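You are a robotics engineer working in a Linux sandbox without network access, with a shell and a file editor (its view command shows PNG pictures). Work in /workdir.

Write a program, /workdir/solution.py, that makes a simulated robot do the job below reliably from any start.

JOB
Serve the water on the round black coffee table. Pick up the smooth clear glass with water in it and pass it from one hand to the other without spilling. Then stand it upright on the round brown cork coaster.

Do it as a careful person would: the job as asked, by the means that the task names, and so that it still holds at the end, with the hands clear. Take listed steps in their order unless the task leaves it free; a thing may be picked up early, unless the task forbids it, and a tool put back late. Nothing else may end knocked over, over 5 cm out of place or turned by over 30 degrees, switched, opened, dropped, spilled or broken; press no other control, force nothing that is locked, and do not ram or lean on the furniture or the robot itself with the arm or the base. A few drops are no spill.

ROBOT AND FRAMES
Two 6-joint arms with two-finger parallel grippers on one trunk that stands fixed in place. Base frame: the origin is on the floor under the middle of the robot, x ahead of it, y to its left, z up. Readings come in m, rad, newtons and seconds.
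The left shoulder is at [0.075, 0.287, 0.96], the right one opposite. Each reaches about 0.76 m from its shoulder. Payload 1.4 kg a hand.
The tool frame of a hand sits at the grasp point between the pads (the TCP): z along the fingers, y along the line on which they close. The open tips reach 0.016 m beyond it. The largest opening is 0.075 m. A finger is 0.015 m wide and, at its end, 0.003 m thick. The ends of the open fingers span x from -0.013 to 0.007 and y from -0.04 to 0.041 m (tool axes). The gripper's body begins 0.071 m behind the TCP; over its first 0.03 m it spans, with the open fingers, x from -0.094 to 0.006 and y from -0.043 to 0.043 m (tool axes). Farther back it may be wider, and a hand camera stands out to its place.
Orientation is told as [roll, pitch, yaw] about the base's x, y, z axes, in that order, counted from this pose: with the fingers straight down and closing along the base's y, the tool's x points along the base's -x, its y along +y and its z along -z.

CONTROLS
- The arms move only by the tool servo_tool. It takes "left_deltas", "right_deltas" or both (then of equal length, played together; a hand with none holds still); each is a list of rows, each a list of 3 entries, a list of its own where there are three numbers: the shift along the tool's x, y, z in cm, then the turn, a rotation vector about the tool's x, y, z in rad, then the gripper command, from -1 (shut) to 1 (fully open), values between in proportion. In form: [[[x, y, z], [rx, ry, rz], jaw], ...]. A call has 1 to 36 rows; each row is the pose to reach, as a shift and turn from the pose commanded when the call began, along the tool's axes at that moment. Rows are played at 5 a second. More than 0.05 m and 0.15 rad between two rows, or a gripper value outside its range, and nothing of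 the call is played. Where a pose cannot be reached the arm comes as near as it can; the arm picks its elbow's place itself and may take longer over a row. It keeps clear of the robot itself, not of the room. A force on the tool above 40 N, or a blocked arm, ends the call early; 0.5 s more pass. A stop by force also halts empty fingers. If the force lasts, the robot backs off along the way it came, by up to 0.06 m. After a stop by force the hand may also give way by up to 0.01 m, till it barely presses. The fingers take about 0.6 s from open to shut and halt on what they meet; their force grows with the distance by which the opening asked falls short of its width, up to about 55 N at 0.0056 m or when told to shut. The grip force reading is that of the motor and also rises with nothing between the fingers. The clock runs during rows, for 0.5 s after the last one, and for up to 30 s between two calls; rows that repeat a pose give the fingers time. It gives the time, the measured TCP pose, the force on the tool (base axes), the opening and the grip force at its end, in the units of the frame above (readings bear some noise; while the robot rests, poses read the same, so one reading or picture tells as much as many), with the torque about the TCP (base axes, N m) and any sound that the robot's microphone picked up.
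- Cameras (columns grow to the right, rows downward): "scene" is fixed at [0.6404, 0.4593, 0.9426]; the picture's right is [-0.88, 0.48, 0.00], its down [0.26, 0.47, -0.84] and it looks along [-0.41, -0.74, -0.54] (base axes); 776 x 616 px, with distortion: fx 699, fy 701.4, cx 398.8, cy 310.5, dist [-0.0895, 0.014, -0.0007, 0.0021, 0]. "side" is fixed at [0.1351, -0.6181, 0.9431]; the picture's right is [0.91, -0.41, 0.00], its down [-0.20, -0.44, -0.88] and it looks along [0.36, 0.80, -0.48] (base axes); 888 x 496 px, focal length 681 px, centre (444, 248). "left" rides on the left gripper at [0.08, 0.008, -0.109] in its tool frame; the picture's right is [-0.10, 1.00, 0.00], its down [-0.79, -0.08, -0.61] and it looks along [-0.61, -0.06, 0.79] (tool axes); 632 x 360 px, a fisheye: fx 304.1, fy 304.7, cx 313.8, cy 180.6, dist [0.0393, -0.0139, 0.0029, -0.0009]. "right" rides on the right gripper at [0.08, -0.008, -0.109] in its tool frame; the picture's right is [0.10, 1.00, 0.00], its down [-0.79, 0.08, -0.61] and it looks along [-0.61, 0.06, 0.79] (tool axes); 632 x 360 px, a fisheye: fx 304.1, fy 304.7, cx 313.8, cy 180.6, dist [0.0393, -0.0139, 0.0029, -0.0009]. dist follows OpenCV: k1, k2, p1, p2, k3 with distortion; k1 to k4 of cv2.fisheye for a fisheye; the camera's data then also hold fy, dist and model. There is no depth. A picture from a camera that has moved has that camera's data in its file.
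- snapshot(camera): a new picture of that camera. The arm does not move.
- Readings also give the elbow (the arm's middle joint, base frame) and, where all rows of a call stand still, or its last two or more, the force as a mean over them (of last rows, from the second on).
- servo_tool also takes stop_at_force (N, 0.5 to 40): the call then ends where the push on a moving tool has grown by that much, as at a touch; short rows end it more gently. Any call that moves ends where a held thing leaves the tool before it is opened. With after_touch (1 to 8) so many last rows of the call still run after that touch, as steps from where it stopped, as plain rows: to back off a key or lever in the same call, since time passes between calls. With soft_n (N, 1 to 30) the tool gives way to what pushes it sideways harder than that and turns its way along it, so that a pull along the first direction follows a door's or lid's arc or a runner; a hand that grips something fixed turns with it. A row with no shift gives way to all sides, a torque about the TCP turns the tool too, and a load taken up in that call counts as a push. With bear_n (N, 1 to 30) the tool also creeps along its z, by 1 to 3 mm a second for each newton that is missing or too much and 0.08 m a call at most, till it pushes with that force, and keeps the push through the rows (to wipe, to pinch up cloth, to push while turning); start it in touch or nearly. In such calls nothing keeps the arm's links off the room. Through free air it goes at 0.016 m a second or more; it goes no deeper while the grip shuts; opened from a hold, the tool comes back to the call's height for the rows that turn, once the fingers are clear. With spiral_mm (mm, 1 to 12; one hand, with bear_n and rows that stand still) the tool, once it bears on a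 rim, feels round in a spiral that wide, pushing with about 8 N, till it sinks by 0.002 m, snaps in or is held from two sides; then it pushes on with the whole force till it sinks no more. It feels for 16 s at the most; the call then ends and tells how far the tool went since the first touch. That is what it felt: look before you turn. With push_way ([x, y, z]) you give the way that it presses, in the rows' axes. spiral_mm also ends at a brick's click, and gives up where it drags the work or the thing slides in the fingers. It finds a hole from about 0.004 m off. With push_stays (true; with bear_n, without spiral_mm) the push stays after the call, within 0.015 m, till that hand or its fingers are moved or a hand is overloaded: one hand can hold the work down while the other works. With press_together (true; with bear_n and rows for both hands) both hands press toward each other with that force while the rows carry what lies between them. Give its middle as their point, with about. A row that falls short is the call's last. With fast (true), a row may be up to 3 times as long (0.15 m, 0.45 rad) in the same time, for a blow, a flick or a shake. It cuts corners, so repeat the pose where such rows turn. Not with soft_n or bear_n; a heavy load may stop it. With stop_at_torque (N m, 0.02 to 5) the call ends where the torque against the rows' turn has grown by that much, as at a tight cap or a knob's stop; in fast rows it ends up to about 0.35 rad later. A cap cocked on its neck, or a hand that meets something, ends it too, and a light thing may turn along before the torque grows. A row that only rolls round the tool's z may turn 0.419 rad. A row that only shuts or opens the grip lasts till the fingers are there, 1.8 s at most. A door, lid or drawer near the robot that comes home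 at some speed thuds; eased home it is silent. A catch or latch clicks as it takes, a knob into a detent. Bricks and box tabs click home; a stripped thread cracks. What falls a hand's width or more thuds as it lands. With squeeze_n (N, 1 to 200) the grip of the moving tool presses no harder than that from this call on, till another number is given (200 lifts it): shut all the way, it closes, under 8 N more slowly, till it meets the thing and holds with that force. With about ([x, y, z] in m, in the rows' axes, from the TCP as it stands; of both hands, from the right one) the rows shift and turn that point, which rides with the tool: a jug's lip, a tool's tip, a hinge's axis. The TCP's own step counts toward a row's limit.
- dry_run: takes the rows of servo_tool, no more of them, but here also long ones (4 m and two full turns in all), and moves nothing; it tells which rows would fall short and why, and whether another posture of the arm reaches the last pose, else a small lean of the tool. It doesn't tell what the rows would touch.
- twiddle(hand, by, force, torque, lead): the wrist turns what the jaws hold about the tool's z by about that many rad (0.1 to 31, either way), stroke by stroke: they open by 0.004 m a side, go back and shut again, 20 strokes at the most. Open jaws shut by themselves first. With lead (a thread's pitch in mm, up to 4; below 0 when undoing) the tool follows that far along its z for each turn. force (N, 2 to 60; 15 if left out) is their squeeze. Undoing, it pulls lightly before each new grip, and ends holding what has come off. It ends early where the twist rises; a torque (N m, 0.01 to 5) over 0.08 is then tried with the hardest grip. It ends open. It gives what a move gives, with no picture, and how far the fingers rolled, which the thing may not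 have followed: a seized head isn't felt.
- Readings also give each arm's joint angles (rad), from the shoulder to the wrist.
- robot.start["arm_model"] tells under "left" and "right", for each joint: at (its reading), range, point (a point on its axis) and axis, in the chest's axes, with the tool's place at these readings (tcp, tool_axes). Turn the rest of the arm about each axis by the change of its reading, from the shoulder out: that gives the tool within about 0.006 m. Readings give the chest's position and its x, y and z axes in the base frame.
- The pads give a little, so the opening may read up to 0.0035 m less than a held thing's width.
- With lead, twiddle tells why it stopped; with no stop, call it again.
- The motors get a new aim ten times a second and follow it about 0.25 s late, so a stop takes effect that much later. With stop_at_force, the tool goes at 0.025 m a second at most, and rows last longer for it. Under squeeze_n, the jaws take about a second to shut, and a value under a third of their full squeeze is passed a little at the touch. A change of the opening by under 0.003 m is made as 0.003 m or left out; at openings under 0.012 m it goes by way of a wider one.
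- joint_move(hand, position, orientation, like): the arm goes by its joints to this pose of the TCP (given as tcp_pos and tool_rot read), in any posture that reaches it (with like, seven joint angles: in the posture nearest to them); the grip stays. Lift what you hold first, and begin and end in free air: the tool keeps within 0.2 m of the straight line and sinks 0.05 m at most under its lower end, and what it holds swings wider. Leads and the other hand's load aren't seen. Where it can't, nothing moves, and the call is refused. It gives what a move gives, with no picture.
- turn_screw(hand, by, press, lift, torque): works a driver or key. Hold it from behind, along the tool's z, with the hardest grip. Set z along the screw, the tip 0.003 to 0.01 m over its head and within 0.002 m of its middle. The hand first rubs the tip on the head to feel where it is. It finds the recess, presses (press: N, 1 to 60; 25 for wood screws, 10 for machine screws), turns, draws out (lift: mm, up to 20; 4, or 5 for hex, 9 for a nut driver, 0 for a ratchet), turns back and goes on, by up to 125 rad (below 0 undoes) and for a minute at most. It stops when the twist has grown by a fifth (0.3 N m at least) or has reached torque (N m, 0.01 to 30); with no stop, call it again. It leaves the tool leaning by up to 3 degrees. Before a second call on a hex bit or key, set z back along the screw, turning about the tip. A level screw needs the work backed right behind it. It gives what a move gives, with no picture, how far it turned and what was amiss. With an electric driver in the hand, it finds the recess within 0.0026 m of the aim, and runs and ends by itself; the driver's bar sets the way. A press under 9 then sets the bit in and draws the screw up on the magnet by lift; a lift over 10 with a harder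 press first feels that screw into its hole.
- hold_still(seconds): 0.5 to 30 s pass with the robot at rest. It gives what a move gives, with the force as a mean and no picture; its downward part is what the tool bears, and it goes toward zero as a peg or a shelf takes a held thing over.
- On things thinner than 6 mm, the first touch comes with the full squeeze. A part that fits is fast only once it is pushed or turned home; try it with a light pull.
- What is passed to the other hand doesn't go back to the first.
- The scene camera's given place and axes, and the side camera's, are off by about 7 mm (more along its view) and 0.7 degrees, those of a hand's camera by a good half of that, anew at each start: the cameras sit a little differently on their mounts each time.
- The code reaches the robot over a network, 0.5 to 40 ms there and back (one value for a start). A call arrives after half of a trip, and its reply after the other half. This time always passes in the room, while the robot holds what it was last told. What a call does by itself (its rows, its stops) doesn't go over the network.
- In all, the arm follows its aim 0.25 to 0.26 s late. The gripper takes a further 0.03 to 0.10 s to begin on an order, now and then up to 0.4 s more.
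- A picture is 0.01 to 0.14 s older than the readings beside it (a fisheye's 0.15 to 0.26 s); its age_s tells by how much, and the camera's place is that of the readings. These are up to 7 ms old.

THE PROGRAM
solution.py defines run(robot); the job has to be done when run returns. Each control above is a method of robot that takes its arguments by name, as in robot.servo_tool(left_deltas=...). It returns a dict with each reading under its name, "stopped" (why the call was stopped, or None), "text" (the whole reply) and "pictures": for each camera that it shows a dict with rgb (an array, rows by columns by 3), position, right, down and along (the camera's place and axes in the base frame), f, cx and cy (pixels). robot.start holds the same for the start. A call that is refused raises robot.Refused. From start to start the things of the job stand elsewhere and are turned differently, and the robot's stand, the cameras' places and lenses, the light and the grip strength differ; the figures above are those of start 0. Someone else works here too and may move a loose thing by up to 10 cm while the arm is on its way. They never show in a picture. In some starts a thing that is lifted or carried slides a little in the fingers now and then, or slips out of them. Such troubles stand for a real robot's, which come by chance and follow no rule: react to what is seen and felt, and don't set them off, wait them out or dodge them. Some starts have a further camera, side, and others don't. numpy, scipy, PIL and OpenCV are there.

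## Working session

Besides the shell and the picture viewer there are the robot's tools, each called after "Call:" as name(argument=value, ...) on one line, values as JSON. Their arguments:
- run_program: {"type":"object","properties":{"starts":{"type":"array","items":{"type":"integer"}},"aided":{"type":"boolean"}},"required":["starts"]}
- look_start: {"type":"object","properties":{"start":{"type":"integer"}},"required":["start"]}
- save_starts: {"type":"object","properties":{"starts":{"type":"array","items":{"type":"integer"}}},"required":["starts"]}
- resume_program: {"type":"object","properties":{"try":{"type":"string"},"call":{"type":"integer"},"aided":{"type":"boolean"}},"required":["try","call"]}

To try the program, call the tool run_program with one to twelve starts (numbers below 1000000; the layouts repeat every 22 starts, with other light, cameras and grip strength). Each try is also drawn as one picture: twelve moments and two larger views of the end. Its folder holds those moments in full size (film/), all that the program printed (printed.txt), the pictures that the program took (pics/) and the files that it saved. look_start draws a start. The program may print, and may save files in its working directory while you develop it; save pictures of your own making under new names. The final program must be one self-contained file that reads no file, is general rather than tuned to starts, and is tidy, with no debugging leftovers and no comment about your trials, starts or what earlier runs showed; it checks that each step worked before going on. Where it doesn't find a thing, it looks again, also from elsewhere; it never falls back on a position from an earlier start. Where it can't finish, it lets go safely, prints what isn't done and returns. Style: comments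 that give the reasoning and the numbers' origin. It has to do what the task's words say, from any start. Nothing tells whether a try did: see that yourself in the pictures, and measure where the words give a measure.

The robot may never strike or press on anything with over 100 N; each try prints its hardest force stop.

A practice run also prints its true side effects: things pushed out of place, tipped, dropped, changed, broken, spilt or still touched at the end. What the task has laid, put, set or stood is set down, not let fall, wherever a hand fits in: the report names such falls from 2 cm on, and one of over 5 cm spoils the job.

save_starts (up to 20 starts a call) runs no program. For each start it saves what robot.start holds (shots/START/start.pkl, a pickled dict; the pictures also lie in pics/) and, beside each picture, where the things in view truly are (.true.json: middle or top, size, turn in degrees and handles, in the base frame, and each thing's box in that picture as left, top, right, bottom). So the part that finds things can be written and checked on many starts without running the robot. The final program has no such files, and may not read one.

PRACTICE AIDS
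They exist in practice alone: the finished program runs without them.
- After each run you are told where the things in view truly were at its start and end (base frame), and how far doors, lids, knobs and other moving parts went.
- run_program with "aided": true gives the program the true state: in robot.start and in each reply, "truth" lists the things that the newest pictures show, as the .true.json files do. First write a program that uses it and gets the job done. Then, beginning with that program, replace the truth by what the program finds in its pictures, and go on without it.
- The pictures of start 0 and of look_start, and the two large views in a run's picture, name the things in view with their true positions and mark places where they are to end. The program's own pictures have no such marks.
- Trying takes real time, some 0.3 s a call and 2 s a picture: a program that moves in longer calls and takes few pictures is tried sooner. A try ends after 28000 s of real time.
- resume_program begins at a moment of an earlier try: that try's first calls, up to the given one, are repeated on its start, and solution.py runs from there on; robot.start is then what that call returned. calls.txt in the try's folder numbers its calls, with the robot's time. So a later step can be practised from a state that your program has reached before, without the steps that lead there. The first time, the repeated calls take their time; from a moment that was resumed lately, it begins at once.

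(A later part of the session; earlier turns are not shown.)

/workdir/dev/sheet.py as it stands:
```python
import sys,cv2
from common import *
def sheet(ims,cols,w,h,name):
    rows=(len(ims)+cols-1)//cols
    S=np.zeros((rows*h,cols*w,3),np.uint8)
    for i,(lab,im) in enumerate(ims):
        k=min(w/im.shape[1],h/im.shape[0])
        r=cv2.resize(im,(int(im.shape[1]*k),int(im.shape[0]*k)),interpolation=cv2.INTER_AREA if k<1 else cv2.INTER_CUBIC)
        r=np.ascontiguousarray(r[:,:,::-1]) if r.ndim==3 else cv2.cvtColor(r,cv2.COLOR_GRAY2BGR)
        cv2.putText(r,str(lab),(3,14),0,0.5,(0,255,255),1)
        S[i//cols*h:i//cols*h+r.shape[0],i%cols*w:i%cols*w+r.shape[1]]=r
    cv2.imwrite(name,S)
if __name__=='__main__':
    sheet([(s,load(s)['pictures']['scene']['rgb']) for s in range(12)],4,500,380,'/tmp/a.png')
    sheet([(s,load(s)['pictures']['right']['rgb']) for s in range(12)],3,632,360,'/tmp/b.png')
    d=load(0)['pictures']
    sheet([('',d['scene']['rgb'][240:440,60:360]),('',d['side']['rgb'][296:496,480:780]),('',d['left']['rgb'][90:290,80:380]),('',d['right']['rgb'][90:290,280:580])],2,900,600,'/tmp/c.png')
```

```bash
cd /workdir/dev; cat p5_job.py; cat wrap.py; cat edit.py
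```

```text
TRAVEL, CARRY, CREEP = 0.13, 0.06, 0.025
GAP = 0.04
MAX_SLIDE = 0.012
BARE = 0.078
COASTER_VOTES = 0.15
HEADINGS = np.radians(np.arange(-140, 141, 5))
TRUNK = (np.array([0.0, 0.0, 0.9]), 0.1)
SURVEY = [(35, 0.24, 0.77, 0), (80, 0.2, 0.73, 15), (60, 0.2, 0.7, 35), (30, 0.24, 0.67, 30)]


class Job:
    def __init__(self, robot):
        self.body = Body(robot)
        self.table = find_table([View(self.body.cameras[name], data, robot.start)
                                 for name, data in robot.start["pictures"].items()])[0]
        self.coaster = self.foot = self.axis = self.refuge = None
        self.obstacles = [TRUNK]
        self.giver = self.receiver = None
        self.calibrated = self.passed = False
        self.surveys = 0

    # ---- looking

    def survey(self):
        body, views = self.body, []
        middle = np.clip(self.table, [0.56, -0.04, 0], [0.6, 0.04, 0])
        swing, rise = [(0, 0.0), (15, 0.02), (8, -0.015)][self.surveys % 3]
        self.surveys += 1
        for angle, distance, height, lean in SURVEY:
            goals = {}
            for hand in body.hands:
                heading = bearing(middle) - MIRROR[hand.side] * np.radians(angle + swing)
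                goals[hand] = middle - distance * level(heading) + (height + rise) * UP, tool_axes(heading, np.radians(lean))
                hand.jaw = 1.0
            body.move(goals, TRAVEL)
            views += body.look(SIDES if views else None)
        if not self.calibrated:
            discs = [(self.table, TABLE_RADIUS, False)]
            calibrate(views, discs, (40, 20))
            discs.append((find_coaster(views, self.table, 0.009)[0], COASTER_RADIUS, True))
            calibrate(views, discs, (16, 8, 4, 3))
        self.calibrated = False
        self.coaster, votes = find_coaster(views, self.table, 0.004)
        dbg('coaster', self.coaster.round(3), votes.round(2))  #DEV
        if votes < COASTER_VOTES:
            raise Setback("the coaster was not found")
        vessels = find_vessels(views, self.table)
        dbg([(k[:2], t.round(3).tolist(), round(float(s), 2)) for k, t, s in vessels])  #DEV
        glasses = [top for kind, top, _ in vessels if kind[1] == RIM_RADIUS]
        if not glasses:
            raise Setback("the clear glass was not found standing on the table")
        self.obstacles = [TRUNK] + [(top, kind[1] + 0.002) for kind, top, _ in vessels if top is not glasses[0]]
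        self.foot = self.ground(glasses[0])
        self.locate(views[-4:])
        self.calibrated = True
        note('found', g=self.foot.copy(), C=self.coaster.copy(), T=self.table.copy(), obstacles=self.obstacles)  #DEV

    def locate(self, views):
        window = np.array([0.025, 0.025, 0.008])
        rim, self.axis, score = fit_glass(views, self.foot + GLASS_HEIGHT * UP, UP, -window, window, 0.17)
        dbg('standing', (1000 * (rim - GLASS_HEIGHT * UP - self.foot)).round(1), np.degrees(self.axis[:2]).round(1), round(score, 2))  #DEV
        if score < 0.25 or span(rim, self.foot) > 0.012:
            raise Setback("the glass is no longer where it was seen")
        self.foot = self.ground(rim)

    def sideways(self, view):
        """How far the glass lies to the side of where it is believed to be, at the height of the side grip."""
        window = np.array([0.008, 0.008, 0.005])
        rim, axis, score = fit_glass([view], self.foot + GLASS_HEIGHT * UP, self.axis, -window, window, 0.05)
        across = level(bearing(view.tool[:, 1]))
        dbg('sideways', (1000 * (rim - (GLASS_HEIGHT - GRIP_HEIGHT) * axis - self.foot) @ across).round(1), round(score, 2))  #DEV
        return (rim - (GLASS_HEIGHT - GRIP_HEIGHT) * axis - self.foot) @ across * across

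    def track_coaster(self, views):
        coaster, votes = find_coaster(views, self.table, 0.004)
        dbg('   coaster', (1000 * (coaster - self.coaster)).round(), votes.round(2))  #DEV
        if votes > COASTER_VOTES:
            self.coaster = coaster

    def ground(self, point):
        return at_height(point, COASTER_TOP if span(point, self.coaster) < COASTER_RADIUS else TABLE_TOP)

    def watch(self, hand):
        views = self.body.look()
        if not self.body.holds(hand):
            raise Setback(f"the glass slipped out of the {hand.side} hand")
        foot, axis, _ = hand.glass()
        rim, axis, score = fit_glass(views, foot + GLASS_HEIGHT * axis, axis, [-0.012, -0.012, -0.05], [0.012, 0.012, 0.01], 0.2)
        hand.saw_glass(rim - GLASS_HEIGHT * axis, axis)
        dbg('watch', hand.side, (1000 * (hand.hold.offset - hand.grip.offset)).round(1), np.degrees(rotvec(hand.hold.tool @ hand.grip.tool.T)).round(1), round(score, 2), 'gap %.0f' % (1000 * (hand.glass()[0][2] - TABLE_TOP)))  #DEV
        self.track_coaster(views)
        if span(rim, self.coaster) > BARE:
            self.refuge = self.ground(rim)
        if hand.hold.offset[2] - hand.grip.offset[2] > MAX_SLIDE:
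            raise Setback(f"the glass slid down in the {hand.side} hand")

    # ---- planning

    def rate(self, hand, stances, foot, headings):
        """For each heading, the best of the stances (earlier ones are preferred) and its mark."""
        marks = np.array([np.min([hand.ease(*stance.pose(foot, headings, shift), self.obstacles)
                                  for shift in (0.0, *stance.way_out)], 0) - 0.6 * (rank > 0) - 0.1 * rank
                          for rank, stance in enumerate(stances)])
        inward = -MIRROR[hand.side] * wrapped(headings - bearing(foot - hand.shoulder))
        return [stances[i] for i in marks.argmax(0)], marks.max(0) - np.where(inward > 0, 0.1, 3.0) * inward ** 2

    def choose(self, hand, stances, foot, headings=HEADINGS):
        best, marks = self.rate(hand, stances, foot, headings)
        index = marks.argmax()
        return best[index], headings[index], marks[index]

    def watcher_goal(self, busy, foot, heading):
        hand, foot = self.body.other(busy), at_height(foot, TABLE_TOP)
        stance, heading, _ = self.choose(hand, LOOKOUTS, foot, heading - MIRROR[hand.side] * np.radians(np.arange(80, 181, 5)))
        return {hand: stance.pose(foot, heading)}

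    def plan_pass(self):
        pinch = self.choose(self.receiver, self.receiver.pinches, self.coaster + GAP / 2 * UP)[0]
        options = []
        middle = np.array([0.42, 0.0, TABLE_TOP])
        for rank, spot in enumerate([self.coaster, self.coaster + 0.09 * unit(middle - self.coaster), self.coaster + 0.09 * unit(self.table - self.coaster)]):
            giving = self.rate(self.giver, [self.giver.grip], spot + GAP * UP, HEADINGS)[1]
            taking = self.rate(self.receiver, [pinch], spot + GAP / 2 * UP, HEADINGS + MIRROR[self.giver.side] * np.pi / 2)[1]
            marks = np.minimum(giving, taking)
            index = marks.argmax()
            options.append((marks[index] - 0.5 * (rank > 0), spot, HEADINGS[index], pinch))
            if marks[index] > 0.4:
                break
        return max(options, key=lambda option: option[0])

    def route(self, hand, spot, heading):
        foot, _, first_heading = hand.glass()
        length = span(foot, spot)
        remaining = np.array([0.41, 0.33, 0.25, 0.17, 0.09, 0.045])
        shares = np.r_[1 - remaining[remaining < length - 0.025] / length, 1.0]
        headings = first_heading + shares * wrapped(heading - first_heading)
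        aside = unit(np.cross(UP, spot - foot))
        options = []
        for gap, bow in itertools.product((GAP, 0.15), (0.0, 0.04, -0.04, 0.1, -0.1)):
            feet = foot + shares[:, None] * (spot - foot) + (4 * bow * shares * (1 - shares))[:, None] * aside
            feet[:, 2] = TABLE_TOP + gap
            mark = min(hand.ease(*hand.hold.pose(feet, headings), self.obstacles).min(),
                       clearance(feet[None] + 0.037 * UP, 0.037, self.obstacles)[0] / 0.02,
                       (TABLE_RADIUS - span(feet, self.table).max()) / 0.04)
            options.append((mark - 3 * abs(bow) - 0.8 * (gap > GAP), feet))
        return list(zip(max(options, key=lambda option: option[0])[1], headings))

    # ---- doing

    def pick_up(self, hand, stances):
        body = self.body
        grip, heading, mark = self.choose(hand, stances, self.foot)
        dbg('pick', hand.side, np.degrees(heading).round(), round(mark, 2), np.degrees(np.arccos(-grip.tool[2, 2])).round())  #DEV
        near, above = grip.way_out
        hand.jaw = grip.jaw
        body.move({hand: grip.pose(self.foot, heading, above), **self.watcher_goal(hand, self.foot, heading)}, TRAVEL)
        self.locate(body.look())
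        body.move({hand: grip.pose(self.foot, heading, near)}, CARRY)
        body.settle(hand)
        views = body.look()
        self.locate(views)
        if stances is SIDE_GRIPS:
            self.foot = self.foot + self.sideways(next(view for view in views if view.camera.name == hand.side))
        body.move({hand: grip.pose(self.foot, heading, np.multiply(near, 0.8))}, CREEP)
        body.settle(hand)
        self.refuge = self.foot
        self.close_on(hand, grip, self.foot, heading)
        body.shift_weight({hand: 1.0})
        body.move({hand: grip.pose(at_height(self.foot, TABLE_TOP + GAP), heading)}, CARRY)
        body.settle(hand)
        self.watch(hand)

    def close_on(self, hand, grip, foot, heading):
        hand.grip = hand.hold = grip
        self.body.move({hand: grip.pose(foot, heading)}, CREEP)
        self.body.set_jaw(hand, -1.0)
        if not self.body.holds(hand):
            raise Setback(f"the {hand.side} hand did not get hold of the glass")

    def carry(self, hand, spot, heading):
        for foot, heading in self.route(hand, spot, heading):
            self.body.move({hand: hand.hold.pose(foot, heading), **self.watcher_goal(hand, foot, heading)}, CARRY)
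            self.watch(hand)

    def pass_over(self):
        body, giver, receiver = self.body, self.giver, self.receiver
        mark, spot, heading, pinch = self.plan_pass()
        dbg('pass', round(mark, 2), spot.round(3), np.degrees(heading).round(), np.degrees(np.arccos(-pinch.tool[2, 2])).round())  #DEV
        self.carry(giver, spot, heading)
        body.settle(giver)
        heading += MIRROR[giver.side] * np.pi / 2

        def under_rim():
            foot, axis, _ = giver.glass()
            return foot + GLASS_HEIGHT * (axis - UP)

        near, above = pinch.way_out
        receiver.jaw = pinch.jaw
        body.move({receiver: pinch.pose(under_rim(), heading, above)}, TRAVEL)
        body.move({receiver: pinch.pose(under_rim(), heading, near)}, CARRY)
        body.settle(receiver)
        self.watch(giver)
        body.move({receiver: pinch.pose(under_rim(), heading, near)}, CREEP)
        self.close_on(receiver, pinch, under_rim(), heading)
        body.look()  #DEV
        body.shift_weight({giver: 0.0, receiver: 1.0})
        self.release(giver)
        self.passed = body.holds(receiver)
        body.move(self.watcher_goal(receiver, spot, heading), TRAVEL)
        self.watch(receiver)

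    def release(self, hand):
        tcp, tool = hand.pose()
        spin = turn(hand.glass()[2] * UP)
        near, above = hand.grip.way_out
        if hand.jaw == -1.0 and not self.body.holds(hand):
            near, above = 0.05 * UP, 0.1 * UP
        else:
            self.body.set_jaw(hand, hand.grip.jaw)
        hand.load = 0.0
        tcp, tool = hand.linkage.forward(hand.aim)[:2]
        self.body.move({hand: (tcp + spin @ near, tool)}, CREEP)
        hand.grip = hand.hold = None
        self.body.move({hand: (tcp + spin @ above, tool)}, TRAVEL)

    def set_down(self, hand, spot):
        body = self.body
        foot, _, heading = hand.glass()
        if span(foot, spot) > 0.01 or foot[2] > spot[2] + 0.015:
            body.move({hand: hand.hold.pose(at_height(foot, COASTER_TOP + 0.012), heading)}, CREEP)
            body.move({hand: hand.hold.pose(at_height(spot, COASTER_TOP + 0.012), heading)}, CREEP)
            body.settle(hand)
        tcp, tool = hand.hold.pose(spot, heading)
        body.move({hand: (tcp, tool)}, CREEP)
        body.shift_weight({hand: 0.0})
        dbg('sunk', (1000 * (hand.pose()[0] - tcp)).round(1))  #DEV
        self.foot = spot
        self.release(hand)

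    def serve(self):
        hand = self.receiver
        for _ in range(3):
            foot, _, heading = hand.glass()
            if span(foot, self.coaster) > 0.03:
                _, heading, mark = self.choose(hand, [hand.hold], self.coaster)
            self.carry(hand, self.coaster, heading)
            if span(hand.glass()[0], self.coaster) < 0.02:
                return self.set_down(hand, self.coaster)
        raise Setback("the glass could not be brought over the coaster")

    def let_go(self):
        for hand in sorted(self.body.hands, key=lambda hand: hand.load):
            if hand.hold and hand.load and self.body.holds(hand):
                onto_coaster = self.passed and span(hand.glass()[0], self.coaster) < BARE
                self.set_down(hand, self.coaster if onto_coaster else self.refuge)
            elif hand.hold:
                self.release(hand)

    def served(self):
        return self.passed and span(self.foot, self.coaster) < 0.015 and self.axis[2] > np.cos(np.radians(5))

    def attempt(self):
        if self.passed:
            self.pick_up(self.receiver, self.receiver.pinches)
        else:
            if not self.giver:
                self.giver = min(self.body.hands, key=lambda hand: span(hand.shoulder, self.foot) - span(hand.shoulder, self.coaster))
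                self.receiver = self.body.other(self.giver)
            self.pick_up(self.giver, SIDE_GRIPS)
            self.pass_over()
        self.serve()


def run(robot):
    job = Job(robot)
    for _ in range(6):
        try:
            job.let_go()
            job.survey()
            if job.served():
                print("Done: the glass was passed from hand to hand and stands on the coaster.")
                return
            job.attempt()
        except Setback as setback:
            print(f"Setback: {setback}.")
    print("Not done")


import pickle as _pickle, time as _time, traceback as _tb
_LOG = []
class _Robot:
    def __init__(s, r):
        s._r = r; s.start = r.start; s.Refused = r.Refused; _LOG.clear(); _LOG.append(('start', {}, r.start, ''))
    def __getattr__(s, name):
        def call(**kw):
            d = getattr(s._r, name)(**kw)
            _LOG.append((name, kw, d, '>'.join(f.name for f in _tb.extract_stack()[-8:-1])))
            return d
        return call
def note(tag, **kw): _LOG.append(('note', kw, {}, tag))
import builtins as _b, io as _io
def dbg(*a, **k):
    f = _io.StringIO(); _b.print(*a, **k, file=f); _LOG.append(('note', {'text': f.getvalue()}, {}, 'print'))
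def print(*a, **k):
    dbg(*a, **k); _b.print(sum(x[0] != 'note' for x in _LOG) - 1, *a, **k)
_run = run
def run(robot):
    t = _time.process_time()
    try: _run(_Robot(robot))
    finally:
        _pickle.dump(_LOG, open('log.pkl', 'wb'))
        print('cpu %.0f' % (_time.process_time() - t))
def sub(f,*pairs):
    s=open(f).read()
    for a,b in pairs:
        assert a in s,a
        s=s.replace(a,b)
    open(f,'w').write(s)
```

```bash
cd /workdir/dev; cat pr.py an5.py an6.py; python pr.py 014_start203; python an5.py 014_start203 | head -150
```

```text
from an5 import *
for r in sys.argv[1:]:
    print('==',r);n=0
    for m,kw,d,t in logof(r):
        if m not in('note','start'): n+=1
        if t=='print': print(n,kw['text'],end='')
import sys
from sheet import *;from lib import *
np.set_printoptions(formatter={'float':'{:4.0f}'.format},linewidth=220)
def logof(r): return pickle.load(open(f'/workdir/runs/{r}/log.pkl','rb'))
def tr(d,n='clear'): return ([x for x in d.get('truth',[]) if n in x['name']]+[None])[0]
if __name__=='__main__':
    r=sys.argv[1];lo,hi=(map(int,sys.argv[2:4])) if len(sys.argv)>2 else (0,9999)
    L=logof(r);off=None;n=0
    for m,kw,d,t in L:
        if m not in('note','start'): n+=1
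        if m in('servo_tool','hold_still'): last=d;tag='>'.join(x for x in t.split('>') if x not in('play','stay','run','attempt','<module>','main'))
        if m=='note' and t=='print' and lo<=n<=hi: print('      ##',kw['text'].strip())
        if m=='note' and t=='found': off=at_height(kw['C']-(tr(last,'coaster') or dict(centre=kw['C']))['centre'],0)
        if m=='note' and t=='state' and off is not None and 'survey' not in tag and lo<=n<=hi:
            g=tr(last) or dict(centre=np.zeros(3),tilt=-1);out='%3d %5.1f %22s'%(n,last['clock'],tag[-22:])
            for s in ('right','left'):
                K=Linkage(L[0][2],s,kw[s]['err'][6:]);p,R,_=K.forward(read_joints(last,s));h=bearing(R[:,1])-np.pi/2;rel=1000*(g['centre']+off-p)@turn(h*UP)
                if np.linalg.norm(rel)<130 or kw[s]['hold']: out+=' |%s %s ln %4.1f rl %4.1f w %4.1f e %s'%(s[0],rel,np.degrees(np.arccos(-R[2,2])),np.degrees(R[2,1]),1000*last[s+'_gripper_width'],1000*(p-K.forward(kw[s]['aim'])[0])@turn(h*UP))
            print(out,'t',g['tilt'],'gap %.0f'%(1000*g['centre'][2]-484),last['stopped'] or '')
import sys;sys.path.insert(0,'/workdir/dev')
from an5 import *
np.set_printoptions(formatter={'float':'{:6.3f}'.format},linewidth=220)
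L=logof(sys.argv[1]);n=0;s=sys.argv[4]
for m,kw,d,t in L:
    if m not in('note','start'): n+=1
    if m in('servo_tool','hold_still'): last=d;lk=kw
    if t=='state' and int(sys.argv[2])<=n<=int(sys.argv[3]):
        K=Linkage(L[0][2],s,kw[s]['err'][6:]);q=read_joints(last,s)
        print(n,last['clock'],'cmd',kw[s]['cmd'],'q',q,'aim tcp',K.forward(kw[s]['aim'])[0],'tcp',K.forward(q)[0],'wr',K.chain(q)[3][3],last[s+'_wrist_force'])
print(last['text'],K.offsets)
== 014_start203
18 coaster [ 0.387 -0.073  0.431] 0.62
18 [((0.078, 0.0315), [0.567, 0.033, 0.503], 0.53), ((0.1185, 0.0347), [0.518, -0.159, 0.543], 0.5), ((0.078, 0.0315), [0.696, -0.112, 0.503], 0.44), ((0.122, 0.0445), [0.606, -0.232, 0.547], 0.4), ((0.122, 0.0445), [0.699, -0.009, 0.547], 0.18)]
18 standing [ 0.2 -0.9 -1.1] [-0.  0.] 0.64
18 pick right 50.0 0.14 70.0
24 standing [ 1.2  1.5 -0.6] [0.1 0.3] 0.53
32 standing [-0.2  0.2  0.1] [-0.3  0.1] 0.58
32 sideways 2.4 0.51
39 Setback: stopped in row 7 (right hand): the held thing left the tool; the commanded pose is now the measured one.
59 coaster [ 0.39  -0.073  0.431] 0.58
59 [((0.1185, 0.0347), [0.527, -0.154, 0.543], 0.46), ((0.078, 0.0315), [0.569, 0.033, 0.503], 0.45), ((0.122, 0.0445), [0.608, -0.232, 0.547], 0.37), ((0.078, 0.0315), [0.696, -0.114, 0.503], 0.35), ((0.122, 0.0445), [0.705, -0.009, 0.547], 0.16)]
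59 standing [-0.4 -0.9  0.3] [ 0.3 -0.1] 0.53
59 pick right 50.0 -0.02 70.0
65 standing [ 0.1  2.5 -0.2] [-0.1  0.3] 0.53
73 standing [-0.7  1.1  2.3] [-0.1 -0.6] 0.56
73 sideways -0.5 0.51
87 watch right [5.8 0.3 4.7] [-0.4  3.3 -0. ] 0.41 gap 37
87    coaster [-3. -3.  0.] 0.3
87 pass -0.03 [0.423 0.006 0.425] 75.0 25.0
93 watch right [7.7 1.5 1.7] [0.1 3.3 0. ] 0.44 gap 43
93    coaster [0. 3. 0.] 0.37
99 watch right [9.8 2.1 1.5] [0.9 3.3 0. ] 0.37 gap 42
99    coaster [0. 0. 0.] 0.39
105 watch right [18.9  3.8  4.4] [0.8 7.9 0.1] 0.37 gap 38
105    coaster [-3.  0.  0.] 0.34
116 watch right [21.5  4.4  4.8] [1.4 9.3 0.1] 0.26 gap 30
116    coaster [ 3. -3.  0.] 0.21
118 Setback: an arm did not get where it was sent.
119 Setback: an arm did not get where it was sent.
120 Setback: an arm did not get where it was sent.
121 Setback: an arm did not get where it was sent.
122 Setback: an arm did not get where it was sent.
122 Not done
      ## coaster [ 0.387 -0.073  0.431] 0.62
      ## [((0.078, 0.0315), [0.567, 0.033, 0.503], 0.53), ((0.1185, 0.0347), [0.518, -0.159, 0.543], 0.5), ((0.078, 0.0315), [0.696, -0.112, 0.503], 0.44), ((0.122, 0.0445), [0.606, -0.232, 0.547], 0.4), ((0.122, 0.0445), [0.699, -0.009, 0.547], 0.18)]
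      ## standing [ 0.2 -0.9 -1.1] [-0.  0.] 0.64
      ## pick right 50.0 0.14 70.0
 19  23.3  <module>>pick_up>move t 0 gap 0 
 20  24.3 ><module>>pick_up>look t 0 gap 0 
      ## standing [ 1.2  1.5 -0.6] [0.1 0.3] 0.53
 25  29.8  <module>>pick_up>move |r [  52    2  -20] ln 70.0 rl -0.2 w 75.1 e [  -0   -0    1] t 0 gap 0 
 26  30.7         pick_up>settle |r [  52    1  -20] ln 70.1 rl -0.2 w 75.1 e [   0    0    1] t 0 gap 0 
 27  31.7         pick_up>settle |r [  52    3  -18] ln 70.0 rl  0.3 w 75.1 e [   1   -1   -1] t 0 gap 0 
 28  32.7 ><module>>pick_up>look |r [  52    3  -18] ln 70.0 rl  0.3 w 75.1 e [   1   -1   -1] t 0 gap 0 
      ## standing [-0.2  0.2  0.1] [-0.3  0.1] 0.58
      ## sideways 2.4 0.51
 33  35.6  <module>>pick_up>move |r [  43   -1  -19] ln 70.0 rl  0.0 w 75.1 e [   0   -0   -0] t 0 gap 0 
 34  36.5         pick_up>settle |r [  44   -4  -17] ln 69.9 rl  0.1 w 75.1 e [  -1    3   -2] t 0 gap 0 
 35  37.4         pick_up>settle |r [  46   -2  -17] ln 69.5 rl  0.6 w 75.1 e [  -3    1   -2] t 0 gap 0 
 36  40.5  pick_up>close_on>move |r [   8    1  -21] ln 70.2 rl -0.1 w 75.1 e [   1   -2    2] t 0 gap 0 
 37  42.1 ck_up>close_on>set_jaw |r [   8    0  -21] ln 70.3 rl -0.0 w 71.7 e [   2   -2    2] t 0 gap 0 
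 38  43.6   pick_up>shift_weight |r [   7   -0  -22] ln 70.5 rl -0.1 w 71.7 e [   3   -2    3] t 0 gap 0 
 39  45.4  <module>>pick_up>move |r [   5    4  -74] ln 72.4 rl -1.8 w 11.2 e [  10   -7   15] t 0 gap 0 stopped in row 7 (right hand): the held thing left the tool; the commanded pose is now the measured one
      ## Setback: stopped in row 7 (right hand): the held thing left the tool; the commanded pose is now the measured one.
 40  49.5 e>>let_go>release>move |r [   8    2 -119] ln 71.9 rl -1.2 w  0.0 e [  -3    3   -5] t 0 gap 0 
 41  51.0 e>>let_go>release>move t 0 gap 0 
      ## coaster [ 0.39  -0.073  0.431] 0.58
      ## [((0.1185, 0.0347), [0.527, -0.154, 0.543], 0.46), ((0.078, 0.0315), [0.569, 0.033, 0.503], 0.45), ((0.122, 0.0445), [0.608, -0.232, 0.547], 0.37), ((0.078, 0.0315), [0.696, -0.114, 0.503], 0.35), ((0.122, 0.0445), [0.705, -0.009, 0.547], 0.16)]
      ## standing [-0.4 -0.9  0.3] [ 0.3 -0.1] 0.53
      ## pick right 50.0 -0.02 70.0
 60  72.8  <module>>pick_up>move t 0 gap 0 
 61  73.8 ><module>>pick_up>look t 0 gap 0 
      ## standing [ 0.1  2.5 -0.2] [-0.1  0.3] 0.53
 66  79.2  <module>>pick_up>move |r [  54    1  -20] ln 70.2 rl -0.2 w 75.1 e [  -0   -1    1] t 0 gap 0 
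 67  80.1         pick_up>settle |r [  53   -3  -18] ln 70.2 rl  0.1 w 75.1 e [   1    2   -1] t 0 gap 0 
 68  81.2         pick_up>settle |r [  56   -1  -16] ln 69.3 rl  0.8 w 75.1 e [  -3    1   -3] t 0 gap 0 
 69  82.2 ><module>>pick_up>look |r [  56   -1  -16] ln 69.3 rl  0.8 w 75.1 e [  -3    1   -3] t 0 gap 0 
      ## standing [-0.7  1.1  2.3] [-0.1 -0.6] 0.56
      ## sideways -0.5 0.51
 74  85.0  <module>>pick_up>move |r [  45   -0  -18] ln 69.8 rl  0.1 w 75.1 e [  -1   -1   -1] t 0 gap 0 
 75  86.0         pick_up>settle |r [  44    0  -19] ln 70.0 rl  0.2 w 75.1 e [  -0   -1   -0] t 0 gap 0 
 76  86.9         pick_up>settle |r [  45   -3  -18] ln 69.6 rl  0.1 w 75.1 e [  -1    2   -1] t 0 gap 0 
 77  90.0  pick_up>close_on>move |r [   9   -3  -20] ln 70.0 rl -0.3 w 75.1 e [   1    1    1] t 0 gap 0 
 78  91.5 ck_up>close_on>set_jaw |r [   9   -3  -20] ln 69.9 rl -0.1 w 72.4 e [   1    2    1] t 0 gap 0 
 79  93.0   pick_up>shift_weight |r [   8   -2  -21] ln 70.2 rl -0.2 w 72.4 e [   2    0    2] t 0 gap 0 
 80  95.0  <module>>pick_up>move |r [   3   -1  -24] ln 69.6 rl  0.4 w 71.4 e [  -1    3   -3] t 3 gap 32 
 81  95.9         pick_up>settle |r [   4    1  -24] ln 70.1 rl -0.4 w 71.4 e [   1   -0    2] t 3 gap 37 
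 82  96.8         pick_up>settle |r [   5    1  -22] ln 70.1 rl -0.1 w 71.4 e [   0   -2    1] t 4 gap 38 
 83  97.8 le>>pick_up>watch>look |r [   4   -0  -22] ln 70.1 rl -0.1 w 71.4 e [   1   -2    1] t 4 gap 38 
      ## watch right [5.8 0.3 4.7] [-0.4  3.3 -0. ] 0.41 gap 37
      ## coaster [-3. -3.  0.] 0.3
      ## pass -0.03 [0.423 0.006 0.425] 75.0 25.0
 88 103.1   pass_over>carry>move |r [  -3   -5  -24] ln 66.8 rl -0.6 w 71.4 e [  -0   -1   -0] t 0 gap 40 
 89 104.1 _over>carry>watch>look |r [  -2   -5  -24] ln 66.8 rl -0.6 w 71.4 e [  -0   -1   -0] t 0 gap 40 
      ## watch right [7.7 1.5 1.7] [0.1 3.3 0. ] 0.44 gap 43
      ## coaster [0. 3. 0.] 0.37
 94 107.8   pass_over>carry>move |r [  -5   -6  -23] ln 66.9 rl  0.2 w 71.1 e [   1   -1    2] t 0 gap 40 
 95 108.8 _over>carry>watch>look |r [  -5   -6  -23] ln 66.9 rl  0.2 w 71.1 e [   1   -1    2] t 0 gap 40 
      ## watch right [9.8 2.1 1.5] [0.9 3.3 0. ] 0.37 gap 42
      ## coaster [0. 0. 0.] 0.39
100 112.4   pass_over>carry>move |r [ -10   -7  -24] ln 66.9 rl  0.9 w 70.7 e [   0   -1    1] t 4 gap 38 
101 113.5 _over>carry>watch>look |r [ -10   -7  -24] ln 66.9 rl  0.9 w 70.7 e [   0   -1    1] t 4 gap 38 
      ## watch right [18.9  3.8  4.4] [0.8 7.9 0.1] 0.37 gap 38
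      ## coaster [-3.  0.  0.] 0.34
106 115.5       pass_over>settle |r [ -11   -7  -24] ln 67.0 rl  0.4 w 70.7 e [   1   -2    1] t 4 gap 38 
107 116.4       pass_over>settle |r [ -10   -7  -23] ln 66.8 rl  0.5 w 70.7 e [  -0   -1   -0] t 4 gap 37 
108 119.7 module>>pass_over>move |r [ -10   -7  -24] ln 66.8 rl  0.5 w 70.7 e [  -0   -1   -0] t 4 gap 36 
109 121.8 module>>pass_over>move |r [ -12   -7  -24] ln 66.2 rl  0.8 w 70.7 e [  -2    1   -2] |l [   1  -29 -105] ln 25.6 rl -0.2 w 34.0 e [   2    1    6] t 4 gap 34 
110 122.8       pass_over>settle |r [ -11   -7  -24] ln 65.8 rl  1.2 w 70.7 e [  -4    3   -5] |l [   1  -31 -101] ln 24.8 rl  0.2 w 34.0 e [   1    1    0] t 3 gap 32 
111 123.7       pass_over>settle |r [ -12   -7  -24] ln 65.7 rl  1.2 w 70.7 e [  -4    3   -5] |l [  -0  -32 -102] ln 25.6 rl -0.0 w 34.0 e [   2    1    0] t 3 gap 31 
112 124.7 >>pass_over>watch>look |r [ -12   -7  -24] ln 65.7 rl  1.2 w 70.7 e [  -4    3   -5] |l [  -0  -32 -102] ln 25.6 rl -0.0 w 34.0 e [   2    1    0] t 3 gap 31 
      ## watch right [21.5  4.4  4.8] [1.4 9.3 0.1] 0.26 gap 30
      ## coaster [ 3. -3.  0.] 0.21
117 127.4 module>>pass_over>move |r [ -12   -7  -24] ln 64.9 rl  2.1 w 70.7 e [  -8    7  -11] |l [  -1  -33 -101] ln 25.4 rl  0.2 w 34.0 e [   1    4    0] t 3 gap 26 
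118 131.3 ass_over>close_on>move |r [ -13   -4  -24] ln 62.8 rl  3.8 w 70.7 e [ -18    8  -20] |l [  -8  -40  -61] ln 26.3 rl  0.7 w 34.0 e [   7    5   15] t 4 gap 16 
      ## Setback: an arm did not get where it was sent.
119 132.1 let_go>release>set_jaw |r [ -13   -4  -24] ln 62.8 rl  3.8 w 70.7 e [ -18    8  -20] |l [  -8  -40  -61] ln 26.3 rl  0.7 w 34.0 e [   0    0    0] t 4 gap 16 
      ## Setback: an arm did not get where it was sent.
120 132.8 let_go>release>set_jaw |r [ -14   -4  -24] ln 62.8 rl  3.8 w 70.7 e [ -18    8  -20] |l [  -7  -41  -61] ln 26.3 rl  0.7 w 34.0 e [   0    0    0] t 4 gap 16 
      ## Setback: an arm did not get where it was sent.
121 133.5 let_go>release>set_jaw |r [ -14   -4  -24] ln 62.8 rl  3.8 w 70.7 e [ -18    8  -20] |l [  -7  -41  -61] ln 26.3 rl  0.7 w 34.0 e [   0    0    0] t 4 gap 16 
      ## Setback: an arm did not get where it was sent.
122 134.2 let_go>release>set_jaw |r [ -13   -5  -24] ln 62.7 rl  3.8 w 70.7 e [ -19    9  -21] |l [  -8  -41  -61] ln 26.4 rl  0.6 w 34.0 e [   1   -0    0] t 4 gap 16 
      ## Setback: an arm did not get where it was sent.
      ## Not done
```

```bash
cd /workdir/dev; ls ../runs | tail -30; for r in $(ls ../runs | grep -E '^01[34]_' | grep -v png); do echo == $r; python pr.py $r | grep -E 'watch|Setback|Done'; done
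```

```text
011_start102
011_start105
011_start108
011_start110
011_start3
012_start0
012_start109
012_start6
013_start102
013_start104
013_start105
013_start107
013_start108
013_start110
013_start13
013_start14
013_start18
013_start3
014_start105
014_start107
014_start200
014_start201
014_start202
014_start203
014_start204
014_start205
014_start206
014_start207
014_start208
014_start209
== 013_start102
44 watch right [3.7 0.  2.4] [-0.5  0.1 -0. ] 0.33 gap 38 coaster [ 0. -4. -0.] 0.34
50 watch right [2.4 0.5 4.2] [-0.4 -0.4  0. ] 0.38 gap 39 coaster [ 0. -4. -0.] 0.38
51 Setback: stopped in row 8 (right hand): the held thing left the tool; the commanded pose is now the measured one.
97 watch right [-7.1 -1.  -4.6] [-6.8 -1.4  0.1] 0.39 gap 44 coaster [ 0. -4. -0.] 0.39
103 watch right [-11.7  -3.3  -1.6] [-5.1 -1.6  0.1] 0.35 gap 40 coaster [ 3. -4. -0.] 0.28
112 watch right [-6.7 -1.7 -4.3] [-4.5 -1.6  0.1] 0.31 gap 42 coaster [ 0. -4. -0.] 0.27
130 watch left [-2.5  0.2 -0.3] [5.1 1.8 0.1] 0.39 gap 44 coaster [ 0. -4. -0.] 0.45
136 watch left [-3.8  0.1 -0.3] [4.5 2.7 0.1] 0.34 gap 40 coaster [ 0. -7. -0.] 0.48
163 Done: the glass was passed from hand to hand and stands on the coaster.
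== 013_start104
44 watch right [-0.9  0.   1.6] [0.3 1.1 0. ] 0.4 gap 39 coaster [ 1.  1. -0.] 0.34
50 watch right [-2.   0.   0.1] [0.3 0.3 0. ] 0.44 gap 41 coaster [ 1. -2. -0.] 0.37
56 watch right [-2.5  0.6  3. ] [ 0.1 -0.5 -0. ] 0.52 gap 37 coaster [ 1.  1. -0.] 0.45
62 watch right [-2.4  0.7  3.3] [-0.1 -0.8  0. ] 0.49 gap 40 coaster [ 1.  1. -0.] 0.45
68 watch right [-1.   0.8  3.6] [ 1.  -0.3 -0. ] 0.53 gap 45 coaster [-2.  1. -0.] 0.39
77 watch right [-0.2  0.7  2.5] [-0.3 -0.9  0. ] 0.48 gap 45 coaster [ 1.  1. -0.] 0.29
95 watch left [0.7 0.6 2.3] [6.  1.7 0.1] 0.44 gap 47 coaster [-2.  1. -0.] 0.46
101 watch left [0.6 0.7 2. ] [5.8 1.8 0.1] 0.39 gap 44 coaster [ 1. -2. -0.] 0.43
128 Done: the glass was passed from hand to hand and stands on the coaster.
== 013_start105
44 watch right [-4.5  1.3 -1.3] [-1.2 -0.9  0. ] 0.45 gap 41 coaster [-1.  3. -0.] 0.35
50 watch right [-8.  -1.2 -3.9] [ 0.7 -1.2 -0. ] 0.42 gap 45 coaster [-1. -0. -0.] 0.4
51 Setback: the right arm did not get where it was sent.
52 Setback: the right arm did not get where it was sent.
53 Setback: the right arm did not get where it was sent.
54 Setback: the right arm did not get where it was sent.
55 Setback: the right arm did not get where it was sent.
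56 Setback: the right arm did not get where it was sent.
== 013_start107
44 watch right [-0.1 -0.3  0.2] [1.  0.1 0. ] 0.38 gap 42 coaster [ 0. -0. -0.] 0.32
50 watch right [ 0.4 -0.2 -0.4] [ 1.7 -1.  -0. ] 0.35 gap 48 coaster [ 0. -3. -0.] 0.34
56 watch right [-0.4 -0.8 -0. ] [ 1.5 -0.4 -0. ] 0.35 gap 48 coaster [ 0. -0. -0.] 0.34
62 watch right [0.9 0.5 1.5] [-0.9 -0.9  0. ] 0.35 gap 48 coaster [ 0. -0. -0.] 0.41
71 watch right [ 0.6  3.2 -1.2] [-0.9 -0.9  0. ] 0.3 gap 50 coaster [ 3. -3. -0.] 0.31
89 watch left [ 0.6  1.1 -0.3] [ 6.  -1.2 -0.1] 0.42 gap 51 coaster [ 3. -3. -0.] 0.41
95 watch left [3. 1. 0.] [ 6.6 -3.  -0.2] 0.36 gap 41 coaster [ 0. -3. -0.] 0.36
101 watch left [2.2 1.2 0.9] [ 6.  -3.3 -0.2] 0.33 gap 39 coaster [ 0. -3. -0.] 0.39
128 coaster [0.565 0.135 0.431] 0.43 128 rim [0.577 0.135 0.545] 0.16 128 Setback: the clear glass was not found standing on the table.
146 Done: the glass was passed from hand to hand and stands on the coaster.
== 013_start108
44 watch right [-3.5  4.2  0.8] [-0.5 -0.9  0. ] 0.53 gap 39 coaster [ 1.  1. -0.] 0.3
45 Setback: stopped in row 7 (right hand): the held thing left the tool; the commanded pose is now the measured one.
91 watch right [2.6 2.3 4.6] [-0.2 -0.1  0. ] 0.45 gap 36 coaster [ 1.  1. -0.] 0.32
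97 watch right [4.2 0.6 3.7] [-0.6  0.5 -0. ] 0.38 gap 44 coaster [ 1.  1. -0.] 0.38
103 watch right [ 0.4  1.9 -0.3] [-1.1 -2.1  0. ] 0.34 gap 48 coaster [ 1.  1. -0.] 0.4
109 watch right [ 1.3  1.3 -0. ] [-1.1 -2.8  0. ] 0.33 gap 47 coaster [ 1.  1. -0.] 0.33
118 watch right [ 3.6 -0.   1.3] [ 0.5 -0.4 -0. ] 0.33 gap 44 coaster [ 1. -2. -0.] 0.26
136 watch left [-2.7  0.6  1.8] [5.9 2.3 0.1] 0.41 gap 39 coaster [ 1. -2. -0.] 0.39
142 watch left [-2.3  0.5  2.3] [6.4 1.8 0.1] 0.46 gap 39 coaster [ 1. -2. -0.] 0.45
169 Done: the glass was passed from hand to hand and stands on the coaster.
== 013_start110
44 watch right [-1.9  1.3 -1.2] [-1.5  0.2 -0. ] 0.45 gap 42 coaster [ 0.  0. -0.] 0.5
50 watch right [-5.7  3.  -3.8] [-1.1 -3.7  0. ] 0.45 gap 43 coaster [ 0.  0. -0.] 0.44
56 watch right [-2.8  3.4  0.6] [-0.1 -3.5  0. ] 0.44 gap 36 coaster [ 0.  0. -0.] 0.36
62 watch right [-0.8  2.2  1.8] [-1.3 -3.3  0. ] 0.43 gap 40 coaster [ 0.  0. -0.] 0.34
68 watch right [-0.3  3.4  2. ] [ 0.2 -3.  -0. ] 0.43 gap 43 coaster [ 0.  0. -0.] 0.36
77 watch right [-1.2  3.9 -2.9] [-4.3 -3.9  0.1] 0.31 gap 48 coaster [ 3.  0. -0.] 0.25
95 watch left [1.9 0.2 0.2] [5.7 0.5 0. ] 0.38 gap 51 coaster [ 0. -3. -0.] 0.44
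101 watch left [2.1 0.3 0.7] [6.2 0.7 0. ] 0.36 gap 41 coaster [ 0. -3. -0.] 0.44
128 Done: the glass was passed from hand to hand and stands on the coaster.
== 013_start13
44 watch right [-0.1 -2.   4.5] [0.6 0.2 0. ] 0.42 gap 38 coaster [-1. -0. -0.] 0.43
50 watch right [ 1.1 -1.8  5.4] [-0.3 -0.3  0. ] 0.4 gap 42 coaster [-1. -0. -0.] 0.37
56 watch right [1.7 0.2 2.4] [-0.8 -1.2  0. ] 0.33 gap 50 coaster [-4.  3. -0.] 0.27
62 watch right [ 3.9 -4.2  8.9] [-0.  -0.5  0. ] 0.39 gap 42 coaster [-1. -0. -0.] 0.2
71 watch right [ 2.4 -1.2  3.3] [ 0.2 -0.8 -0. ] 0.42 gap 47 coaster [-1. -0. -0.] 0.3
89 watch left [-0.9  0.9  3. ] [5.6 2.6 0.1] 0.4 gap 48 coaster [ 2. -0. -0.] 0.45
95 watch left [-0.8  0.8  3. ] [5.1 2.2 0.1] 0.41 gap 39 coaster [ 2. -0. -0.] 0.45
122 Done: the glass was passed from hand to hand and stands on the coaster.
== 013_start14
44 watch right [ 2.4 -0.2  1.9] [-0.3 -0.6  0. ] 0.44 gap 40 coaster [-0. -2. -0.] 0.41
50 watch right [1.3 1.  2.2] [-0.7 -0.3  0. ] 0.42 gap 40 coaster [-0.  1. -0.] 0.36
56 watch right [2.1 0.1 2.8] [-0.5 -0.4  0. ] 0.45 gap 40 coaster [-0.  1. -0.] 0.33
62 watch right [1.6 0.3 2.2] [-0.6 -0.3  0. ] 0.35 gap 43 coaster [-0.  1. -0.] 0.34
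71 watch right [ 2.5 -2.4  3.6] [-0.4 -0.2  0. ] 0.36 gap 41 coaster [-0. -2. -0.] 0.26
89 watch left [-0.2  0.5 -1.6] [6.6 2.2 0.1] 0.44 gap 45 coaster [-0. -2. -0.] 0.5
95 watch left [-2.   0.9 -1. ] [6.1 2.  0.1] 0.45 gap 39 coaster [-0. -2. -0.] 0.51
122 coaster [0.424 0.047 0.431] 0.45 122 rim [0.421 0.048 0.545] 0.19 122 Setback: the clear glass was not found standing on the table.
140 coaster [0.422 0.044 0.431] 0.47 140 rim [0.42  0.056 0.545] 0.18 140 Setback: the clear glass was not found standing on the table.
158 Done: the glass was passed from hand to hand and stands on the coaster.
== 013_start18
44 watch right [-6.6  1.8 -0.7] [-0.5 -0.3  0. ] 0.4 gap 42 coaster [-0. -0. -0.] 0.35
50 watch right [-6.4  2.1 -0. ] [-1.1 -0.7  0. ] 0.45 gap 42 coaster [ 3. -0. -0.] 0.32
56 watch right [-5.4  2.   0.9] [-1.  -0.5  0. ] 0.43 gap 42 coaster [ 3. -0. -0.] 0.24
65 watch right [-7.5  2.2 -1.1] [-1.1 -1.1  0. ] 0.33 gap 43 coaster [ 3. -0. -0.] 0.18
83 watch left [-2.   1.4  1.6] [6.4 2.2 0.1] 0.41 gap 45 coaster [-0. -3. -0.] 0.4
89 watch left [-2.2  1.2  1.8] [6.5 2.3 0.1] 0.4 gap 41 coaster [-0. -3. -0.] 0.43
116 Done: the glass was passed from hand to hand and stands on the coaster.
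== 013_start3
44 watch right [-1.7  2.3 -2.9] [-0.5 -1.1  0. ] 0.4 gap 41 coaster [-0.  2. -0.] 0.3
50 watch right [-0.9  3.  -0.7] [ 0.2 -0.5 -0. ] 0.45 gap 42 coaster [-0. -1. -0.] 0.34
56 watch right [0.3 1.7 1.8] [-1.  -0.1  0. ] 0.38 gap 42 coaster [-0.  2. -0.] 0.34
62 watch right [1.  2.1 3.8] [-0.1 -1.1  0. ] 0.34 gap 45 coaster [-0.  2. -0.] 0.23
71 watch right [1.6 1.6 1.5] [-0.6 -0.1  0. ] 0.29 gap 47 coaster [ 3. -1. -0.] 0.16
89 watch left [-1.4  0.8  0.3] [5.7 2.1 0.1] 0.36 gap 50 coaster [-0. -1. -0.] 0.35
95 watch left [-0.8  0.6  0.2] [6.1 2.  0.1] 0.36 gap 40 coaster [-0. -1. -0.] 0.38
122 Done: the glass was passed from hand to hand and stands on the coaster.
== 014_start105
46 watch right [-5.9  1.  -2.6] [ 0.5 -0.2 -0. ] 0.39 gap 44
52 watch right [-4.7  0.4 -1.2] [0.3 0.9 0. ] 0.43 gap 41
58 watch right [-4.   0.4 -0.4] [0.4 0.9 0. ] 0.39 gap 42
64 watch right [-4.9  0.4 -1.2] [0.7 0.6 0. ] 0.44 gap 44
75 watch right [-3.3  0.6 -0.4] [0.8 1.  0. ] 0.37 gap 37
93 watch left [ 0.5  0.5 -0.1] [4.8 0.7 0. ] 0.37 gap 40
99 watch left [-0.7  0.8  0.1] [4.9 1.1 0. ] 0.38 gap 41
126 Done: the glass was passed from hand to hand and stands on the coaster.
== 014_start107
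46 watch right [-1.8  0.7  1.3] [-0.4  1.  -0. ] 0.34 gap 38
52 watch right [-0.9  0.8  1.7] [-0.9  0.7 -0. ] 0.34 gap 43
58 watch right [-0.6  0.4  3.1] [-1.9  0.6 -0. ] 0.32 gap 47
69 watch right [-2.1  0.7  0.7] [-0.8 -1.1  0. ] 0.3 gap 41
87 watch left [1.3 2.6 3.1] [ 5.3 -2.  -0.1] 0.38 gap 40
93 watch left [-0.1  1.4  1.2] [6.2 1.2 0.1] 0.34 gap 44
99 watch left [1.2 1.4 2.4] [ 6.4 -1.6 -0.1] 0.34 gap 41
126 Done: the glass was passed from hand to hand and stands on the coaster.
== 014_start200
46 watch right [ 2.7 -6.   1.1] [-0.3  1.5 -0. ] 0.26 gap 40
52 watch right [-0.2 -4.8 -0.7] [0.1 0.3 0. ] 0.26 gap 44
58 watch right [ 0.5  1.5 -0.3] [ 4.3 -2.3 -0.1] 0.24 gap 44
69 watch right [4.3 5.5 3. ] [12.9 -3.5 -0.4] 0.24 gap 40
87 watch left [-1.   0.9 -1.5] [7.  1.5 0.1] 0.35 gap 39
93 watch left [-1.   1.2 -1.8] [6.8 1.9 0.1] 0.36 gap 35
99 watch left [-0.8  1.2 -1.9] [6.8 2.1 0.1] 0.4 gap 36
126 Done: the glass was passed from hand to hand and stands on the coaster.
== 014_start201
46 watch right [ 3.6 -0.  45.3] [-0.9 -1.1  0. ] 0.47 gap 1
46 Setback: the glass slid down in the right hand.
97 watch right [ 2.1 -0.2  0.5] [ 0.4 -0.1 -0. ] 0.49 gap 41
103 watch right [2.9 1.9 2.3] [-0.4 -0.7  0. ] 0.51 gap 41
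109 watch right [2.4 2.2 2.4] [ 1.8 -1.1 -0. ] 0.46 gap 43
115 watch right [3.9 3.1 4.2] [ 0.1 -1.4 -0. ] 0.49 gap 41
126 watch right [3.9 2.4 4.4] [-0.1 -1.8  0. ] 0.45 gap 36
144 watch left [0.8 0.3 0.1] [ 5.7 -1.2 -0.1] 0.45 gap 40
150 watch left [0.7 0.2 0.2] [ 5.7 -1.3 -0.1] 0.44 gap 39
177 Done: the glass was passed from hand to hand and stands on the coaster.
== 014_start202
46 watch right [0.5 3.5 3.1] [-4.8 -0.9  0. ] 0.35 gap 38
52 watch right [ 3.8 -0.1  2.4] [0.3 0.4 0. ] 0.3 gap 44
58 watch right [2.7 6.7 5.3] [-2.1 -1.1  0. ] 0.37 gap 38
64 watch right [3.5 2.2 2.9] [0.5 0.  0. ] 0.33 gap 45
75 watch right [2.  2.  0.4] [ 0.5 -1.6 -0. ] 0.25 gap 45
93 watch left [-2.   1.3  3. ] [6.  2.1 0.1] 0.4 gap 45
99 watch left [-0.9  1.1  2.4] [5.8 2.2 0.1] 0.37 gap 42
126 Done: the glass was passed from hand to hand and stands on the coaster.
== 014_start203
39 Setback: stopped in row 7 (right hand): the held thing left the tool; the commanded pose is now the measured one.
87 watch right [5.8 0.3 4.7] [-0.4  3.3 -0. ] 0.41 gap 37
93 watch right [7.7 1.5 1.7] [0.1 3.3 0. ] 0.44 gap 43
99 watch right [9.8 2.1 1.5] [0.9 3.3 0. ] 0.37 gap 42
105 watch right [18.9  3.8  4.4] [0.8 7.9 0.1] 0.37 gap 38
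116 watch right [21.5  4.4  4.8] [1.4 9.3 0.1] 0.26 gap 30
118 Setback: an arm did not get where it was sent.
119 Setback: an arm did not get where it was sent.
120 Setback: an arm did not get where it was sent.
121 Setback: an arm did not get where it was sent.
122 Setback: an arm did not get where it was sent.
== 014_start204
46 watch right [-1.2  2.1 -0.7] [-0.6 -0.2  0. ] 0.39 gap 42
52 watch right [ 0.1  2.7 -0.7] [-0.2 -0.   0. ] 0.49 gap 45
58 watch right [ 1.3  3.8 -0.2] [ 0.4 -0.6 -0. ] 0.49 gap 43
64 watch right [2.  3.  0.6] [ 0.2 -1.5 -0. ] 0.45 gap 43
75 watch right [3.2 4.1 0.6] [ 0.3 -0.8 -0. ] 0.44 gap 38
93 watch left [-0.5  0.7  0.7] [ 5.4 -0.5 -0. ] 0.44 gap 40
99 watch left [-0.2  0.2  0.4] [ 5.2 -0.7 -0. ] 0.4 gap 38
126 Done: the glass was passed from hand to hand and stands on the coaster.
== 014_start205
46 watch right [ 1.3 -1.3  1.5] [-0.5 -0.7  0. ] 0.47 gap 38
52 watch right [ 0.6 -1.   1.8] [-0.5 -0.5  0. ] 0.52 gap 40
58 watch right [0.8 0.  2.6] [-2.6 -0.   0. ] 0.44 gap 43
64 watch right [ 2.2 -1.6  6.1] [-1.  -0.6  0. ] 0.45 gap 39
70 watch right [ 1.  -1.   6.6] [-0.7 -1.2  0. ] 0.46 gap 43
81 watch right [ 2.2 -2.   5.9] [-1.1  0.1 -0. ] 0.35 gap 40
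99 watch left [-1.9  1.2  2.9] [5.8 2.8 0.1] 0.49 gap 39
105 watch left [-1.9  0.9  3.2] [6.1 2.5 0.1] 0.45 gap 40
132 Done: the glass was passed from hand to hand and stands on the coaster.
== 014_start206
46 watch right [-3.1 -3.8 -3.7] [-0.4  0.4 -0. ] 0.45 gap 45
52 watch right [-1.1 -0.4 -2.9] [0.6 1.  0. ] 0.41 gap 43
58 watch right [-0.2 -0.2 -3. ] [-0.3  0.2 -0. ] 0.42 gap 43
64 watch right [ 2.3 -0.8 -2. ] [-0.8  0.3 -0. ] 0.36 gap 44
75 watch right [ 0.8 -0.3 -3.1] [-0.6  0.4 -0. ] 0.36 gap 39
93 watch left [1.5 2.1 3.9] [ 6.8 -2.7 -0.2] 0.4 gap 39
99 watch left [1.4 0.7 2.3] [ 6.4 -1.1 -0.1] 0.42 gap 37
126 Setback: the glass is no longer where it was seen.
144 Done: the glass was passed from hand to hand and stands on the coaster.
== 014_start207
46 watch right [-3.4 -5.  -2. ] [ 0.2 -0.1 -0. ] 0.36 gap 43
52 watch right [-3.6 -3.  -3.1] [ 0.3 -0.6 -0. ] 0.39 gap 44
58 watch right [-1.8 -4.5 -1.1] [-0.2 -0.3  0. ] 0.38 gap 44
64 watch right [-1.4 -3.9 -0.4] [0.1 0.2 0. ] 0.36 gap 45
75 watch right [ 1.  -5.8 -0.3] [0.9 0.3 0. ] 0.27 gap 38
93 watch left [-0.2  0.5 -0.3] [5.1 0.9 0. ] 0.47 gap 40
99 watch left [-0.   0.1 -0.5] [4.4 0.7 0. ] 0.45 gap 36
126 Done: the glass was passed from hand to hand and stands on the coaster.
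== 014_start208
46 watch right [ 0.5 -0.   0.9] [-0.2  0.6 -0. ] 0.54 gap 42
52 watch right [0.9 1.1 1.4] [-1.2  0.5 -0. ] 0.54 gap 39
58 watch right [1.3 0.6 2.3] [-1.3 -0.1  0. ] 0.49 gap 44
64 watch right [0.9 0.8 2.2] [-1.2 -0.3  0. ] 0.43 gap 45
75 watch right [1.9 4.1 1.4] [ 0.3 -0.4 -0. ] 0.45 gap 40
93 watch left [ 0.1  0.1 -0.1] [5.9 1.1 0.1] 0.4 gap 43
99 watch left [ 0.5  0.2 -0.3] [6.  1.2 0.1] 0.46 gap 41
126 Done: the glass was passed from hand to hand and stands on the coaster.
== 014_start209
46 watch right [-1.1 -3.7 -0.5] [-0.1 -0.3  0. ] 0.53 gap 41
52 watch right [-1.1 -3.1  0. ] [ 0.6 -0.3 -0. ] 0.54 gap 41
58 watch right [-0.  -1.8  0.8] [ 0.1 -0.6 -0. ] 0.53 gap 40
64 watch right [ 0.6 -2.5  2.5] [ 0.5 -0.8 -0. ] 0.52 gap 41
75 watch right [-0.6 -1.9  0.6] [-0.2 -0.3  0. ] 0.46 gap 39
93 watch left [0.5 0.9 1.6] [ 6.  -0.2 -0. ] 0.48 gap 40
99 watch left [1.4 0.7 0.8] [ 5.5 -0.1 -0. ] 0.44 gap 41
126 Done: the glass was passed from hand to hand and stands on the coaster.
```

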